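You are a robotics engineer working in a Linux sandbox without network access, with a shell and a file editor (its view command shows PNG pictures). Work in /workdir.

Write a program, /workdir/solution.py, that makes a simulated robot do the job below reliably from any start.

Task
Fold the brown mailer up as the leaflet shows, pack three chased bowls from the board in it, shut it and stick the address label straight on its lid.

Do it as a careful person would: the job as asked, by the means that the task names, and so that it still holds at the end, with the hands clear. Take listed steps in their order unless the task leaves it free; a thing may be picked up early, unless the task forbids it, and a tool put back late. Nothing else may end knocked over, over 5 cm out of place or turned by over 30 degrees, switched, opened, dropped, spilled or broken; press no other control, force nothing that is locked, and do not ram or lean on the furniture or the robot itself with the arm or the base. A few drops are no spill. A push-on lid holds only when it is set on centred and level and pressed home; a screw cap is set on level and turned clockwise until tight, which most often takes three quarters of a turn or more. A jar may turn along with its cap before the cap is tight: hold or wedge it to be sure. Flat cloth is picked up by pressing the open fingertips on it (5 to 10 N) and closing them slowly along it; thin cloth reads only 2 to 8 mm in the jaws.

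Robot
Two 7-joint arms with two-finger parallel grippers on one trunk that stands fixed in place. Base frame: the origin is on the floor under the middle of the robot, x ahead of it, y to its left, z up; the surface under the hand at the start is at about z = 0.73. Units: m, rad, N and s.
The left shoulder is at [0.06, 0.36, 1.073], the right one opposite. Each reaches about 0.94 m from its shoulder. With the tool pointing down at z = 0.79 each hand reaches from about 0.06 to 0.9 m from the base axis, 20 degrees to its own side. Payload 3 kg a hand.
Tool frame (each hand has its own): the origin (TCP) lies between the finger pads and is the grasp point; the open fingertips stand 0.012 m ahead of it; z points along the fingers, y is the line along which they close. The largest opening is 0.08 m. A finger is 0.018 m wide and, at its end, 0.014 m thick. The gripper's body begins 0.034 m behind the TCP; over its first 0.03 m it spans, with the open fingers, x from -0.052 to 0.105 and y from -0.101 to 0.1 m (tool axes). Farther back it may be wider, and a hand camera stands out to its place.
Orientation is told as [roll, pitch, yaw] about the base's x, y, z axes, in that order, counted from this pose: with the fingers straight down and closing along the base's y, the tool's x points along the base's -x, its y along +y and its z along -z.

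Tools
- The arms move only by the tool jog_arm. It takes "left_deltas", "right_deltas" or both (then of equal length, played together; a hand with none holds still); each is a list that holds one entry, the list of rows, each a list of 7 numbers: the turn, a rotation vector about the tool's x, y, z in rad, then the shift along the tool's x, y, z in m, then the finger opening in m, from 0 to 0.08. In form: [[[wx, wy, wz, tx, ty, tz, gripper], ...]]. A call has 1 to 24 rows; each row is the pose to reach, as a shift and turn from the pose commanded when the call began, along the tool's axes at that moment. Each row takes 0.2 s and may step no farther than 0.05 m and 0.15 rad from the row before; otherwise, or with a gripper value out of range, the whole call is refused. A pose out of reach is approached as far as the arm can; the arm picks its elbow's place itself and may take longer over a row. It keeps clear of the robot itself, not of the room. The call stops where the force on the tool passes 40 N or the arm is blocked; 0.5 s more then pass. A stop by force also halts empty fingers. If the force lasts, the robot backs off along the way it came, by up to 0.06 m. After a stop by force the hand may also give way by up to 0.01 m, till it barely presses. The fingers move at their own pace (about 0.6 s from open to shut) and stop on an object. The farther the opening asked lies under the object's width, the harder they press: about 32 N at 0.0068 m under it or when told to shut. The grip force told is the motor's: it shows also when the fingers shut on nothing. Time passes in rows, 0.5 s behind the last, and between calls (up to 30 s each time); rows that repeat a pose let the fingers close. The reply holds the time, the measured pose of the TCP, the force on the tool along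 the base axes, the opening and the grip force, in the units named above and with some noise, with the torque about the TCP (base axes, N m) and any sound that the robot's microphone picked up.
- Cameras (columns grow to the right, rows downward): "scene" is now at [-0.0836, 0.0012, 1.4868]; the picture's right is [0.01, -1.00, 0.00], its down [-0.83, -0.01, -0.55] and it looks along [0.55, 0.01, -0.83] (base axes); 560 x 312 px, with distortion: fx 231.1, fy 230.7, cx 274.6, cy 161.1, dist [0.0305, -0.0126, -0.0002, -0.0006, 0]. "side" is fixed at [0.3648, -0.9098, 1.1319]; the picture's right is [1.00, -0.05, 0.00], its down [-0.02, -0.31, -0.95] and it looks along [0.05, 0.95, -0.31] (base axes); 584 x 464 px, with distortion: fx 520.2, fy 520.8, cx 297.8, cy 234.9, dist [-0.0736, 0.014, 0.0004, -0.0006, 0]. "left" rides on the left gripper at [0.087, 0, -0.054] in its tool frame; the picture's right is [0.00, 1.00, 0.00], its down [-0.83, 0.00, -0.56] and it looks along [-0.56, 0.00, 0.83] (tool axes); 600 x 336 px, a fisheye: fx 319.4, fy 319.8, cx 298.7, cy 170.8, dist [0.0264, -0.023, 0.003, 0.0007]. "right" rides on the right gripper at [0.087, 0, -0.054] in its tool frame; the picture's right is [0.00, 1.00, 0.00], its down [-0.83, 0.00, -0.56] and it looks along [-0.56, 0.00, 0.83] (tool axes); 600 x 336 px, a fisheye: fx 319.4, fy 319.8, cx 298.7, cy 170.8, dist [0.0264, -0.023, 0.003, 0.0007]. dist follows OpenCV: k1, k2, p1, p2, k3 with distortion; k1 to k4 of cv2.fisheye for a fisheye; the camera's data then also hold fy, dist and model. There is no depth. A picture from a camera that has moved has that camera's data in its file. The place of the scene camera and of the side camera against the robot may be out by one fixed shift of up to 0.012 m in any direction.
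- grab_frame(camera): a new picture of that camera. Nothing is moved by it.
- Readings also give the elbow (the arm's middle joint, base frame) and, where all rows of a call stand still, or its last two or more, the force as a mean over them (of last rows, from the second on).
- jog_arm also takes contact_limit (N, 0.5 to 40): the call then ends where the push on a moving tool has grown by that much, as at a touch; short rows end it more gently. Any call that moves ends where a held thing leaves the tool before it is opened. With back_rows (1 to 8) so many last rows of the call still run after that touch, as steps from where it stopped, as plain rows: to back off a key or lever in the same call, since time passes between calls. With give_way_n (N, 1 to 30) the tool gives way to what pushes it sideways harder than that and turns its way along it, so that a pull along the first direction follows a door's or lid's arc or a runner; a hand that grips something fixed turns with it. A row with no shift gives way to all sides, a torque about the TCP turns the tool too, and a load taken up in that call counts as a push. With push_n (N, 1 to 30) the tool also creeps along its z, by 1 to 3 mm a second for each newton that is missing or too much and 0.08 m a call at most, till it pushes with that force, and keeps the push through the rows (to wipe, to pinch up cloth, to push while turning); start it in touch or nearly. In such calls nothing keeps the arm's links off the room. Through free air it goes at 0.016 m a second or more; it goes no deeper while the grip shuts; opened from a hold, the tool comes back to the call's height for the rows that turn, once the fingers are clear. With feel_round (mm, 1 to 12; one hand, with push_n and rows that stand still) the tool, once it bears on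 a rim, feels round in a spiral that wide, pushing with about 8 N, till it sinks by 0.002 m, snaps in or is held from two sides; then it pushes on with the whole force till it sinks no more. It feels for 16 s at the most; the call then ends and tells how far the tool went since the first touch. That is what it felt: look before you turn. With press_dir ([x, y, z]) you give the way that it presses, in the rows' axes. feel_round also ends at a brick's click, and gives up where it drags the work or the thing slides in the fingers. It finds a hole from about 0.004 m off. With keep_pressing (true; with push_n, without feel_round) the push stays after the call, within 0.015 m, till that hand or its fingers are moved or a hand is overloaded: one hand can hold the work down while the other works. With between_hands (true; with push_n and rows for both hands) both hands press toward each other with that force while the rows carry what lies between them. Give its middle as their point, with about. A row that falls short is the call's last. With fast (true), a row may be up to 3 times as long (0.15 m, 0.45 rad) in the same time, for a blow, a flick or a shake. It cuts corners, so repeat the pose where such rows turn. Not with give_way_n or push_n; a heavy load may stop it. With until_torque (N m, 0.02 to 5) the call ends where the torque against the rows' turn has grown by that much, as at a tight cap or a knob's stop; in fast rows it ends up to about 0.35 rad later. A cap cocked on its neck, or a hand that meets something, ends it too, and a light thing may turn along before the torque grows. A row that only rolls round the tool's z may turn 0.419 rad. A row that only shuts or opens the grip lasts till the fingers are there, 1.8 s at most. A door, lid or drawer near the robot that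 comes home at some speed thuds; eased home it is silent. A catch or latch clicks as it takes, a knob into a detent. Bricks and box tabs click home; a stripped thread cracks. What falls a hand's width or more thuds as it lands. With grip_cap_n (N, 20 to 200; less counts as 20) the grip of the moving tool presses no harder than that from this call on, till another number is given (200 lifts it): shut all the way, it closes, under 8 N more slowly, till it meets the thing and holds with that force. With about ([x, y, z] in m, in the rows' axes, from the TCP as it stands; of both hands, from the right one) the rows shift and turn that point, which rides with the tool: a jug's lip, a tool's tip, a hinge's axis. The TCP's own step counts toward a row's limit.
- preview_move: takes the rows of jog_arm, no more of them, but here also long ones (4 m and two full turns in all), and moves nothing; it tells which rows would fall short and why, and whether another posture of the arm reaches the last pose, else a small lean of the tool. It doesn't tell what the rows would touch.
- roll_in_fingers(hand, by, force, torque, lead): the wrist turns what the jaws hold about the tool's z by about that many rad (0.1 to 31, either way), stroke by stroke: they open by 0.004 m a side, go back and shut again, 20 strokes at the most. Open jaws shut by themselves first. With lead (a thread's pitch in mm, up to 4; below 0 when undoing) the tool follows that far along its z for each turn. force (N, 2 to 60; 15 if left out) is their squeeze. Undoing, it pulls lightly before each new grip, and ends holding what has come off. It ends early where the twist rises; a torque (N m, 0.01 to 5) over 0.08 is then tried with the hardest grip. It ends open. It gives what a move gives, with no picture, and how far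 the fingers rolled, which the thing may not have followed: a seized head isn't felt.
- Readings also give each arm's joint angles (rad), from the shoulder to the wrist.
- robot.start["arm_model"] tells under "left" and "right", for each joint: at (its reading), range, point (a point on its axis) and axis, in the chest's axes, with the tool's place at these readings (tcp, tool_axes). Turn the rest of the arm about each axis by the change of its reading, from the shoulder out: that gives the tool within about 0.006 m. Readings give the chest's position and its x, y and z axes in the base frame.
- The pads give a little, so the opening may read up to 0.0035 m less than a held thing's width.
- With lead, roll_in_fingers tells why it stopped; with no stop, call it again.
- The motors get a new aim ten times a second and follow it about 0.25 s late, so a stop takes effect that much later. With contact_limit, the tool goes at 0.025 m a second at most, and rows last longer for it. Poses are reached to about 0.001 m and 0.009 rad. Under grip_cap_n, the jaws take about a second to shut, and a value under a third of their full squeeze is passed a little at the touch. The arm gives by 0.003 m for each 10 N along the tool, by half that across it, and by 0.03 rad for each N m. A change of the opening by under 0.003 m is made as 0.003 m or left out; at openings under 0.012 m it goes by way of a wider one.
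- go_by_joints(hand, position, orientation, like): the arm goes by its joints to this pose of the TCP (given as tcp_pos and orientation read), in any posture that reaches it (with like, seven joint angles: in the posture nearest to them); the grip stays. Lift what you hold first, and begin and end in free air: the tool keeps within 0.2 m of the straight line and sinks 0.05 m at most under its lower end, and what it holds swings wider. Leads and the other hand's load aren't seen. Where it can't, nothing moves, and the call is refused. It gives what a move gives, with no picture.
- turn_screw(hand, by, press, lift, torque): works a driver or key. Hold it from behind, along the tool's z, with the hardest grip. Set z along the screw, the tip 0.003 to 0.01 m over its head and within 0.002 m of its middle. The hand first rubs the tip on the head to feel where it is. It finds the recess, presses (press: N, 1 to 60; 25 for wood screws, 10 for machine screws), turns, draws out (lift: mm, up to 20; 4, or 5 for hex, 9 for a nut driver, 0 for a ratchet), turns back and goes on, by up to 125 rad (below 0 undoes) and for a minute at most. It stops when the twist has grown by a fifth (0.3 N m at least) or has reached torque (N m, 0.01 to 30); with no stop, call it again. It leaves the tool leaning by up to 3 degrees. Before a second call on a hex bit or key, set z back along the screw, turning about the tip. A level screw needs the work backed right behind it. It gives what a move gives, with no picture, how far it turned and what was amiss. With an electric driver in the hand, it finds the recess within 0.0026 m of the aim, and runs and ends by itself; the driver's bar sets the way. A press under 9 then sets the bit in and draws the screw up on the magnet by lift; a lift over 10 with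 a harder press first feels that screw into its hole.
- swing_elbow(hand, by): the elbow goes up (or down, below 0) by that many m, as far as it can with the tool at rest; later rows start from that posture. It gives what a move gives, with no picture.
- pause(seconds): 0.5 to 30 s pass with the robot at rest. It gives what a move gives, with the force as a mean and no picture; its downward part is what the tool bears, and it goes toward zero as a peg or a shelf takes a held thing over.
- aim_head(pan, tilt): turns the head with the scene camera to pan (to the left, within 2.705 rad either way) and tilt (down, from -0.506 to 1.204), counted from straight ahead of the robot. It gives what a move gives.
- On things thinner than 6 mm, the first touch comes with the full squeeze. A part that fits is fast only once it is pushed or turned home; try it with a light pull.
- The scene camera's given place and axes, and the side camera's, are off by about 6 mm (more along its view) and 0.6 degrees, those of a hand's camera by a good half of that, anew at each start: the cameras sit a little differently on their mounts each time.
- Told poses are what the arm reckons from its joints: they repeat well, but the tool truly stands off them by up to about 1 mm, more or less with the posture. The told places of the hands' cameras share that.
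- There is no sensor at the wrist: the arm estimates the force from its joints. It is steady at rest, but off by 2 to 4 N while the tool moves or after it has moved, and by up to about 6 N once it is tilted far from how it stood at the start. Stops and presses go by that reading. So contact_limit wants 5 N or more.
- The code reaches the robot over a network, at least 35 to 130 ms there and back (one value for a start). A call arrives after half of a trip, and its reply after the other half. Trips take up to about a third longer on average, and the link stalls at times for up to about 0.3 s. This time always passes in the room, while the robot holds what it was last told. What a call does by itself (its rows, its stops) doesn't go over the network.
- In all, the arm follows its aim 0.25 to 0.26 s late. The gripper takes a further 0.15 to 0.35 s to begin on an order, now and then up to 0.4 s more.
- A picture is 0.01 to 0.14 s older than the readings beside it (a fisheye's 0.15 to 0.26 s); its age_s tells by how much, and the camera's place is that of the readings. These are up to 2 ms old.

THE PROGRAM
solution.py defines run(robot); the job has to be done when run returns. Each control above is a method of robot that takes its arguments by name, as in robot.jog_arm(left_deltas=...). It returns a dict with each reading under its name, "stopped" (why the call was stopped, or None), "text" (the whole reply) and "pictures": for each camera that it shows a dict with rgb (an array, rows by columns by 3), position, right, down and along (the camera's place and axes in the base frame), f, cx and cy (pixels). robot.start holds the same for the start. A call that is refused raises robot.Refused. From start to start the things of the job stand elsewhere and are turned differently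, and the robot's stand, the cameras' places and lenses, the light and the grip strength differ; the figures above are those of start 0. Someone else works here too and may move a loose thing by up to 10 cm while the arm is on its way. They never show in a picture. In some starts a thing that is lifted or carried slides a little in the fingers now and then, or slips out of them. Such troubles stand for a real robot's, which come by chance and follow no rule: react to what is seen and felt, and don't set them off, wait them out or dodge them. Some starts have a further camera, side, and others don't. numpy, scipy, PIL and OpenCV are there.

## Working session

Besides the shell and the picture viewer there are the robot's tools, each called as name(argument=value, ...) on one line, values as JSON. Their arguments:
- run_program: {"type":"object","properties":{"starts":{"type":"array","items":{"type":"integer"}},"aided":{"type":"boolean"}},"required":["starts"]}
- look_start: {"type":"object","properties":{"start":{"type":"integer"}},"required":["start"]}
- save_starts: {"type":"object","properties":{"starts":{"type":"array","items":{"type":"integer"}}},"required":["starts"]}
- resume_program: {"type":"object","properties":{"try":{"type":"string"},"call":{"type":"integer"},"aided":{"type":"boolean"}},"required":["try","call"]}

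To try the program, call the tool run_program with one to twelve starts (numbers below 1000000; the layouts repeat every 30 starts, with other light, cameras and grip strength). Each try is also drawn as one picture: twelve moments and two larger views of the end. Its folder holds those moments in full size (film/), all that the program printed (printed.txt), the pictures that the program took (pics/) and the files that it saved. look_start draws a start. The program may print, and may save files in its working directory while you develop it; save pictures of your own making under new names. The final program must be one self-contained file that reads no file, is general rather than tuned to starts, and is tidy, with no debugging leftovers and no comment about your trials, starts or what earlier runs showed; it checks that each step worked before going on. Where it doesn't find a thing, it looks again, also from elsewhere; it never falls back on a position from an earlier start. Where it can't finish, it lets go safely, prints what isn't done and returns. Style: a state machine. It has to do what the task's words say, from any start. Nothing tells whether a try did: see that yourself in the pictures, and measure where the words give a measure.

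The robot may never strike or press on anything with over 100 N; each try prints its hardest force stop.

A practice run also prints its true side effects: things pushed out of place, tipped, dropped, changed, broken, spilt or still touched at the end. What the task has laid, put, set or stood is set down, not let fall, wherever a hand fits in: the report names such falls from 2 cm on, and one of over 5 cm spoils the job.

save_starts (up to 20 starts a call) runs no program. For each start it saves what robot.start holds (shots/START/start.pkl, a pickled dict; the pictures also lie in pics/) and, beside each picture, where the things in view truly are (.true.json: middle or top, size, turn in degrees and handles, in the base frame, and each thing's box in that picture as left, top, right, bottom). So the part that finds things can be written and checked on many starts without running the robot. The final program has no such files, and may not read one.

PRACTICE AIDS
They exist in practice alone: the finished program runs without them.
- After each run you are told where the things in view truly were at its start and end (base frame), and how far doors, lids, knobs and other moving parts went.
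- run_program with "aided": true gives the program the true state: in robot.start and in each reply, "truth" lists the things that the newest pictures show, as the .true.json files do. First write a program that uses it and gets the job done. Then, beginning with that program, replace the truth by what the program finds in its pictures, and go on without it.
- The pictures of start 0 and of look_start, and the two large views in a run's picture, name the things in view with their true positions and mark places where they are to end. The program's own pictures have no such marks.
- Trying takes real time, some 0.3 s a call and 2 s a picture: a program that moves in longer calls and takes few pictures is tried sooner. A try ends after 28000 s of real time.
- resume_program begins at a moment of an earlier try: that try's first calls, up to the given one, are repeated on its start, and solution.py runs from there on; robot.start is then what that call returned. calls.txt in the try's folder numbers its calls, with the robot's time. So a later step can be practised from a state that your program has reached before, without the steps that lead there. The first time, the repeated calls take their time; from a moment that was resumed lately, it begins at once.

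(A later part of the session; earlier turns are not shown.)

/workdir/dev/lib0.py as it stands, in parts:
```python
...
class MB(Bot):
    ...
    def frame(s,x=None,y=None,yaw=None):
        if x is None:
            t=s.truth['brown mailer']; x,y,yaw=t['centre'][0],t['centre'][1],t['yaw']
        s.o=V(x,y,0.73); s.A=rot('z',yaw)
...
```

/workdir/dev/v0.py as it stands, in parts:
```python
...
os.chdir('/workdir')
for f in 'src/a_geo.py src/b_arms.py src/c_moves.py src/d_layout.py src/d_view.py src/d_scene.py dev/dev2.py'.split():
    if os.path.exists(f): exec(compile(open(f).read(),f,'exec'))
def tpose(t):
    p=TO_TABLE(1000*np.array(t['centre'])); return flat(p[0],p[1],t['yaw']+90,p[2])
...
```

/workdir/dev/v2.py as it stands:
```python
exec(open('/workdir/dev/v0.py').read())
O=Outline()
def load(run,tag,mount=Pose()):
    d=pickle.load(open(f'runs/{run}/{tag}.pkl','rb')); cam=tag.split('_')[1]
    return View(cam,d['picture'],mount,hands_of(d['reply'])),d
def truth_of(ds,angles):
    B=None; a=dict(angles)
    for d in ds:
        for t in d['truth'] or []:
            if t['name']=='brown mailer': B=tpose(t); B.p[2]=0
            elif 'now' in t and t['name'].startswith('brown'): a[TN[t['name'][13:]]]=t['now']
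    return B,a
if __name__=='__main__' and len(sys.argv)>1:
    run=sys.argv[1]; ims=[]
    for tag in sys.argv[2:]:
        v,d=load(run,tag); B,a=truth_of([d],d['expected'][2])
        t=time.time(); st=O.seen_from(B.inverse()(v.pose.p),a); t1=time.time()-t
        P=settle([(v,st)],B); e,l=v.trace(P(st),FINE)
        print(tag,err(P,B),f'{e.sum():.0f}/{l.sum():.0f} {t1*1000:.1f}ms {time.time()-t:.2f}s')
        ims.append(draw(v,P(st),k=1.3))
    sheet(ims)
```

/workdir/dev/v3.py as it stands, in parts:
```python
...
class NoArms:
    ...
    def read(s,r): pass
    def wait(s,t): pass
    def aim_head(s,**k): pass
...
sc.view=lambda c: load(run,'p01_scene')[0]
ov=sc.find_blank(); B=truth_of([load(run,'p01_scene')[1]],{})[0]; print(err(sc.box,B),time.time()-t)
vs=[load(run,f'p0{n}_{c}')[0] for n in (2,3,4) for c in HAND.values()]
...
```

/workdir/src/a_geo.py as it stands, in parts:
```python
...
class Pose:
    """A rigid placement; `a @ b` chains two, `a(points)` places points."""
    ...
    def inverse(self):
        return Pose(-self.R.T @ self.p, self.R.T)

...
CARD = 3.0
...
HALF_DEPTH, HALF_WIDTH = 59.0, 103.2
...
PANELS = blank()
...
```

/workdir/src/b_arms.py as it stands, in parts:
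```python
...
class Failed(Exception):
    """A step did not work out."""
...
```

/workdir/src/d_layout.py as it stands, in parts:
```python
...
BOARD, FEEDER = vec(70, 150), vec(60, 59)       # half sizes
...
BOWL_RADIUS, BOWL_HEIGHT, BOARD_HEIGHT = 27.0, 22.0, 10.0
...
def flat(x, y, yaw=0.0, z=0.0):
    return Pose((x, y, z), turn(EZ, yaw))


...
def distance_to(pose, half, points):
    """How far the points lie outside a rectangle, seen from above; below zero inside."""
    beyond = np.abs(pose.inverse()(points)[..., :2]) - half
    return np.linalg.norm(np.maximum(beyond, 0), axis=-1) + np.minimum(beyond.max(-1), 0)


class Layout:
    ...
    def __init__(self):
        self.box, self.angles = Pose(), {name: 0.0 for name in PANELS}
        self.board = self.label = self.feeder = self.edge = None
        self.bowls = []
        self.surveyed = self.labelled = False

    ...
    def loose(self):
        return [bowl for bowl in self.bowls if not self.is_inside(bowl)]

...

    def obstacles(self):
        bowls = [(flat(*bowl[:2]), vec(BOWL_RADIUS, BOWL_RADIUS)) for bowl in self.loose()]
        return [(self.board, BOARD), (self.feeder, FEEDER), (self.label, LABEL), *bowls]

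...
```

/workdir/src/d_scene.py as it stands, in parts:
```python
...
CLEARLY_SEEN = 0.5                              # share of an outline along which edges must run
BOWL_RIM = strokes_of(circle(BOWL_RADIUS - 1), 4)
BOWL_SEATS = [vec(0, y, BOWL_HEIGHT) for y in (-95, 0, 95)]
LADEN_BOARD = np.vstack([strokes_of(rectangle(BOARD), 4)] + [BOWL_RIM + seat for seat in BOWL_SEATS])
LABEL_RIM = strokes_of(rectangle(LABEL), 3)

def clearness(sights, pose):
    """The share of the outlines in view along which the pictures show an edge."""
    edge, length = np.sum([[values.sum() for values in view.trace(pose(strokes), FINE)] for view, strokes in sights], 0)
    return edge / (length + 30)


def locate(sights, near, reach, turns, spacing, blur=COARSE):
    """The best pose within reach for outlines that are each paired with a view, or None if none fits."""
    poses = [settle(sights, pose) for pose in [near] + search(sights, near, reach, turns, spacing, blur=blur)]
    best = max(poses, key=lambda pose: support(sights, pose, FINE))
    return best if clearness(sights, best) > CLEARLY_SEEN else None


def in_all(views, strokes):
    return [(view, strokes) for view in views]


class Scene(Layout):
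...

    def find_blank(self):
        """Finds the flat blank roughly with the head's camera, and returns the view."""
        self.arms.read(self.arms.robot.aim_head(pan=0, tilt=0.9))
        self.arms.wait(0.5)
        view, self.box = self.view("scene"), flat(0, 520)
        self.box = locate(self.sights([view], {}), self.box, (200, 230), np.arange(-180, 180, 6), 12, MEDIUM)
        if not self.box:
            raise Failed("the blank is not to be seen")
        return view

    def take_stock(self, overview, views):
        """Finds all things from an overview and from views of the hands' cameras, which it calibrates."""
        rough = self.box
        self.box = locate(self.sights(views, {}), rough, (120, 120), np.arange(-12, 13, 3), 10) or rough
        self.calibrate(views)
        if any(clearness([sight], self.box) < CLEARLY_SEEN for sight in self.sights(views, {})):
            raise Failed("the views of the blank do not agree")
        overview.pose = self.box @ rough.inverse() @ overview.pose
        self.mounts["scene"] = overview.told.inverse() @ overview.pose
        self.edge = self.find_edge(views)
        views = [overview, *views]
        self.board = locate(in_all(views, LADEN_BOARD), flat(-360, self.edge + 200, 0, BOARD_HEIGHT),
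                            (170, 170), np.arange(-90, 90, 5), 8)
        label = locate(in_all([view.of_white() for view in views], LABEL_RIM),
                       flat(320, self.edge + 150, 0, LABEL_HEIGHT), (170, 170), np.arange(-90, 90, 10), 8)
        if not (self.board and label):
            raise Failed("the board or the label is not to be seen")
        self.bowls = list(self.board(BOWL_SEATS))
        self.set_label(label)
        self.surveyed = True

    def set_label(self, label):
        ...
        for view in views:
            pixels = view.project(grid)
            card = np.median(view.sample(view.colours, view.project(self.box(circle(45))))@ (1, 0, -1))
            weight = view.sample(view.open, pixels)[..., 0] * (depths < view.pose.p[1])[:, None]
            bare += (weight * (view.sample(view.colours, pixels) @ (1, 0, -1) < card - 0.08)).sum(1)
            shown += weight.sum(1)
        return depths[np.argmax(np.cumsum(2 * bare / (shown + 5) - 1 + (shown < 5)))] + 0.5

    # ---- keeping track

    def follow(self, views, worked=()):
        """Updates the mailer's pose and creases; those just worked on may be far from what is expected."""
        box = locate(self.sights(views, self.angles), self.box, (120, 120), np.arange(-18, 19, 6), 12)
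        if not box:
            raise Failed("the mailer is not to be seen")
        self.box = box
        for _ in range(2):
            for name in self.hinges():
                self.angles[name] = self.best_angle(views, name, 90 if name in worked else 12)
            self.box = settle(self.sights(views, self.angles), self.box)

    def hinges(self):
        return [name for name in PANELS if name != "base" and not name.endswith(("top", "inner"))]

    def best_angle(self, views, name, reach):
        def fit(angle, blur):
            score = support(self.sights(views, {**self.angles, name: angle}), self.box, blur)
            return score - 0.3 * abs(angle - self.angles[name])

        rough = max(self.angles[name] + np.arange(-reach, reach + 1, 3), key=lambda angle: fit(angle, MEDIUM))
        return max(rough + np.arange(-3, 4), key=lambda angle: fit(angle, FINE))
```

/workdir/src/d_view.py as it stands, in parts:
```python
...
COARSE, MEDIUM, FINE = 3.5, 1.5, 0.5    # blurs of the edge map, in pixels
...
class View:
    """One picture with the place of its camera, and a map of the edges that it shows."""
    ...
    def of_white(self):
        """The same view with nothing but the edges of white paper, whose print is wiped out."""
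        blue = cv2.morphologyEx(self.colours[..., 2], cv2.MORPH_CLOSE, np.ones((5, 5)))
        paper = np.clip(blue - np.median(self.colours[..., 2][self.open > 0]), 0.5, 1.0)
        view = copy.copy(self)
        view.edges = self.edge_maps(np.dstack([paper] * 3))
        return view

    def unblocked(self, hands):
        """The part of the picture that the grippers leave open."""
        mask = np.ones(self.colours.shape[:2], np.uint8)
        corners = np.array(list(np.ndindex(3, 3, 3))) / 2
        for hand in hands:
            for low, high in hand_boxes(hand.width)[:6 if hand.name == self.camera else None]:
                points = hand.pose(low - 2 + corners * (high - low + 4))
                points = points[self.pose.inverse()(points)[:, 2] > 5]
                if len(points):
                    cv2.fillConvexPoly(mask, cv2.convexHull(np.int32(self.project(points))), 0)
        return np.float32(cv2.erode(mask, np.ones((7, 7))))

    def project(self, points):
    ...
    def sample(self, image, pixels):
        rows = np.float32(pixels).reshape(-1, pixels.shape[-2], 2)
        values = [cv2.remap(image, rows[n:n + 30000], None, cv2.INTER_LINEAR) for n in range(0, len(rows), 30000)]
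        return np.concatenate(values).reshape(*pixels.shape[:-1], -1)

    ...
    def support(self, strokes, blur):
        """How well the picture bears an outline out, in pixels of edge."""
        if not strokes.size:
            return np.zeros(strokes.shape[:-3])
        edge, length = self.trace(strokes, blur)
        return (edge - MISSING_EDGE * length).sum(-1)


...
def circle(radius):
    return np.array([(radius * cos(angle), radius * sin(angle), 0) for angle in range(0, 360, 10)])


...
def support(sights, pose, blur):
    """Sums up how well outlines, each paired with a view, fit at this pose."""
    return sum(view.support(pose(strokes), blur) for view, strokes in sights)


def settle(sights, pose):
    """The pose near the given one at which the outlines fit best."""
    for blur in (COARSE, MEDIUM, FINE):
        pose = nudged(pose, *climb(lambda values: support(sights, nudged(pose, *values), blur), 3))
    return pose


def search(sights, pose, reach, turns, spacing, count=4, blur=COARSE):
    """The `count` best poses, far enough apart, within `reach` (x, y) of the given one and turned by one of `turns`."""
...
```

View /workdir/v/s.png

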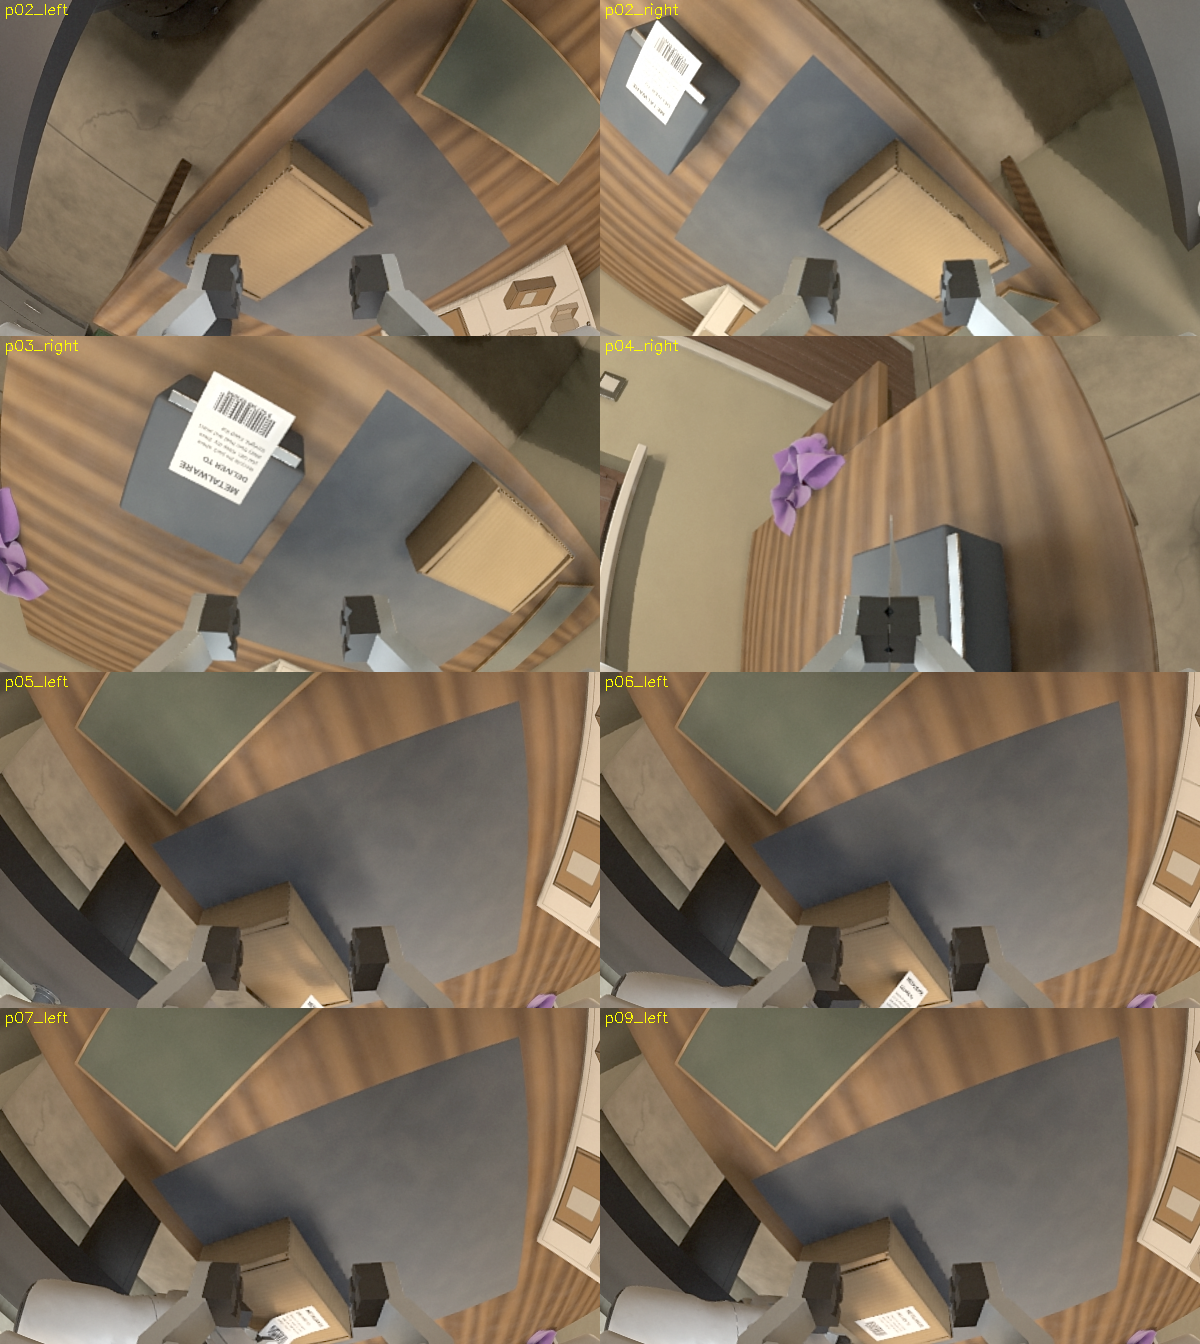

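```bash
cd /workdir; cp src/e_job.py dev/e_job_old.py; python3 - <<'EOF'
s=open('src/d_scene.py').read()
old=s[s.index('    def find_blank'):s.index('    def take_stock')]
s=s.replace(old,'''    def find_blank(self, tilt):
        """Finds the flat blank roughly with the head's camera, and returns the view."""
        self.arms.read(self.arms.robot.aim_head(pan=0, tilt=tilt))
        self.arms.wait(0.5)
        view = self.view("scene")
        box = locate(self.sights([view], {}), flat(0, 520), (220, 230), np.arange(-180, 180, 6), 12, MEDIUM)
        if not box:
            raise Failed("the blank is not to be seen")
        self.box = box
        return view

''')
old=s[s.index('    # ---- keeping track'):]
s=s.replace(old,'''    # ---- keeping track

    def follow(self, views, creases):
        """Updates the mailer's pose and the angles of these creases; those in a tuple share one angle."""
        box = locate(self.sights(views, self.angles), self.box, (120, 120), np.arange(-24, 25, 6), 12)
        if not box:
            raise Failed("the mailer is not to be seen")
        self.box = box
        for reach in (120, 9):
            for names in creases:
                self.measure(views, names if isinstance(names, tuple) else (names,), reach)
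            self.box = settle(self.sights(views, self.angles), self.box)

    def measure(self, views, names, reach):
        expected = self.angles[names[0]]

        def fit(angle, blur):
            sights = self.sights(views, {**self.angles, **dict.fromkeys(names, angle)})
            return support(sights, self.box, blur) - 10 * np.log1p(abs(angle - expected) / 3)

        low, high = TRAVEL[names[0].split()[-1]]
        angles = np.unique(np.clip(expected + np.arange(-reach, reach + 1, 3), low, high))
        rough = max(angles, key=lambda angle: fit(angle, MEDIUM))
        self.angles.update(dict.fromkeys(names, max(rough + np.arange(-3, 4), key=lambda angle: fit(angle, FINE))))

    def bowls_in(self, views, middle, reach):
        """The middles of the bowls' rims within reach of `middle` and at its height."""
        sights, rims = in_all(views, BOWL_RIM), []
        for pose in search(sights, Pose(middle), reach, [0], 4, 8, MEDIUM):
            rim = settle(sights, pose)
            if self.is_bowl(views, rim) and all(np.linalg.norm(rim.p - other) > BOWL_RADIUS for other in rims):
                rims.append(rim.p)
        return rims

    def is_bowl(self, views, rim):
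        """Whether a round edge runs there with bare metal inside it."""
        inside = [view.sample(view.colours, view.project(rim(circle(14)))) @ (1, 0, -1) - view.redness for view in views]
        return clearness(in_all(views, BOWL_RIM), rim) > CLEARLY_SEEN and np.median(inside, 1).min() < -0.1

    def find_loose_bowls(self, view):
        """Updates the bowls outside the mailer, as far as the view covers them."""
        below = view.pose.p + view.pose.R[:, 2] * 0.6 * view.pose.p[2]
        seen = [rim for z in (BOARD_HEIGHT, 0) for rim in self.bowls_in([view], (*below[:2], z + BOWL_HEIGHT), (200, 160))
                if (distance_to(self.board, BOARD, rim) < 0) == (z > 0) and not self.is_inside(rim)]
        unseen = [bowl for bowl in self.loose if view.sample(view.open, view.project(bowl + circle(BOWL_RADIUS))).mean() < 0.7]
        self.loose = seen + [bowl for bowl in unseen if all(np.linalg.norm(bowl - rim) > BOWL_RADIUS for rim in seen)]

    def find_packed_bowls(self, views):
        rims = self.bowls_in(views, self.box((0, 0, CARD + BOWL_HEIGHT)), (76, 44))
        self.packed = [self.box.inverse()(rim) for rim in rims if self.is_inside(rim)]

    def find_label(self, views, near, reach):
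        """The label's pose within reach of `near` and in its plane, or None."""
        views = [view.of_white().about(near) for view in views]
        label = locate(in_all(views, LABEL_RIM), Pose(), (reach, reach), np.arange(-40, 41, 8), 6)
        return label and near @ label
''')
s=s.replace('''LABEL_RIM = strokes_of''','''TRAVEL = {"front": (0, 125), "back": (0, 110), "lid": (0, 92), "tuck": (0, 125),
          "ear": (-60, 115), "outer": (0, 90), "wing": (0, 110)}
LABEL_RIM = strokes_of''')
s=s.replace("self.bowls = list(self.board(BOWL_SEATS))","self.loose = list(self.board(BOWL_SEATS))").replace("        self.surveyed = True\n","")
s=s.replace('''        self.mounts["scene"] = overview.told.inverse() @ overview.pose\n''','')
open('src/d_scene.py','w').write(s)

s=open('src/d_view.py').read()
s=s.replace('''    def unblocked(self''','''    def about(self, frame):
        """The same view, for things that are placed in this frame."""
        view = copy.copy(self)
        view.pose = frame.inverse() @ self.pose
        return view

    def unblocked(self''')
open('src/d_view.py','w').write(s)

s=open('src/d_layout.py').read()
old=s[s.index('        self.box, self.angles = Pose()'):s.index('    def obstacles')]
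s=s.replace(old,'''        self.box, self.angles = flat(0, 520), {name: 0.0 for name in PANELS}
        self.board = self.label = self.feeder = self.edge = None
        self.loose, self.packed = [], []    # the bowls' rims: outside the mailer, and inside it in its frame

    def is_inside(self, bowl):
        return distance_to(self.box, (HALF_WIDTH, HALF_DEPTH), bowl) < -10

''').replace("self.loose()","self.loose")
open('src/d_layout.py','w').write(s)
EOF
cat > dev/v5.py <<'EOF'
exec(open('/workdir/dev/v3.py').read().split("for n in [n")[0])
View.redness=0.5
def show(views,middle,reach):
    sights=in_all(views,BOWL_RIM); o=[]
    for pose in search(sights, Pose(middle), reach, [0], 4, 7, MEDIUM):
        rim=settle(sights,pose); red=min(np.median(v.sample(v.colours,v.project(rim(circle(14))))@(1,0,-1)) for v in views)
        o.append(f'({rim.p[0]:.0f},{rim.p[1]:.0f} q{clearness(sights,rim):.2f} r{red:.2f})')
    print('  ',*o)
for n in (17,18,19,20,21,22,23,24):
    v,d=load(run,f'p{n}_left',sc.mounts['left']); B,a=truth_of([d],{})
    print(n,[tpose(t).p[:2].round().tolist() for t in d['truth'] if 'bowl' in t['name']], 'card',np.median(v.sample(v.colours,v.project(B(circle(45))))@(1,0,-1)))
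    if n in (18,20,22): below=v.pose.p+v.pose.R[:,2]*.6*v.pose.p[2]; show([v],(*below[:2],32),(200,160))
    else: show([v],B((0,0,25)),(76,44))
EOF
python3 dev/v5.py
```

```text
Traceback (most recent call last):
  File "/workdir/dev/v5.py", line 1, in <module>
    exec(open('/workdir/dev/v3.py').read().split("for n in [n")[0])
    ~~~~^^^^^^^^^^^^^^^^^^^^^^^^^^^^^^^^^^^^^^^^^^^^^^^^^^^^^^^^^^^
  File "<string>", line 9, in <module>
TypeError: Scene.find_blank() missing 1 required positional argument: 'tilt'
```

```bash
cd /workdir; sed -i 's/sc.find_blank()/sc.find_blank(0.9)/' dev/v3.py; python3 dev/v5.py | tail -16
```

```text
17 [[-350.0, 619.0], [-318.0, 529.0], [-381.0, 709.0]] card 0.6770102977752686
   (98,495 q0.00 r0.13) (59,518 q0.29 r0.62) (58,518 q0.31 r0.62) (94,468 q0.32 r0.60) (96,490 q0.00 r0.13) (-58,517 q0.34 r0.68) (159,551 q0.00 r0.01)
18 [[-350.0, 619.0], [-318.0, 529.0], [-381.0, 709.0]] card 0.16055715084075928
   (-320,527 q1.09 r0.28) (-350,616 q1.02 r0.33) (-320,528 q1.07 r0.29) (-256,594 q0.56 r0.73) (-348,598 q0.48 r0.43) (-320,527 q1.09 r0.28) (-320,527 q1.09 r0.28)
19 [[41.0, 528.0], [-350.0, 619.0], [-381.0, 709.0]] card 0.6805520057678223
   (38,528 q0.76 r0.22) (20,522 q0.55 r0.57) (38,527 q0.77 r0.22) (38,528 q0.77 r0.22) (20,522 q0.55 r0.57) (38,528 q0.77 r0.22) (19,522 q0.54 r0.58)
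20 [[41.0, 528.0], [-350.0, 619.0], [-381.0, 709.0]] card 0.0
   (-350,617 q1.06 r0.29) (-378,706 q0.95 r0.42) (-261,607 q0.60 r0.77) (-350,617 q1.05 r0.29) (-350,617 q1.06 r0.29) (-380,686 q0.47 r0.49) (-531,733 q0.50 r0.80)
21 [[40.0, 529.0], [-51.0, 529.0], [-381.0, 709.0]] card 0.683204174041748
   (-53,527 q1.01 r0.26) (38,530 q0.55 r0.29) (19,523 q0.53 r0.67) (-53,527 q1.02 r0.27) (-53,527 q1.01 r0.27) (32,513 q0.45 r0.42) (39,532 q0.63 r0.30)
22 [[40.0, 529.0], [-51.0, 529.0], [-381.0, 709.0]] card 0.0
   (-381,707 q1.07 r0.29) (-381,707 q1.08 r0.29) (-381,707 q1.09 r0.29) (-265,621 q0.50 r0.76) (-537,819 q0.52 r0.83) (-264,783 q0.44 r0.78) (-372,811 q0.40 r0.78)
23 [[40.0, 530.0], [-51.0, 529.0], [-2.0, 493.0]] card 0.687769889831543
   (-6,491 q0.94 r0.23) (-54,527 q1.02 r0.27) (39,531 q0.80 r0.30) (-6,492 q0.95 r0.22) (-54,527 q1.02 r0.26) (-6,491 q0.97 r0.23) (-54,527 q1.02 r0.26)
24 [[40.0, 530.0], [-52.0, 529.0], [-3.0, 493.0]] card 0.6526763439178467
   (-5,491 q0.97 r0.22) (-53,527 q0.94 r0.24) (42,528 q0.77 r0.24) (-5,491 q0.98 r0.22) (-53,527 q0.94 r0.24) (-5,491 q0.98 r0.22) (-53,527 q0.94 r0.24)
```

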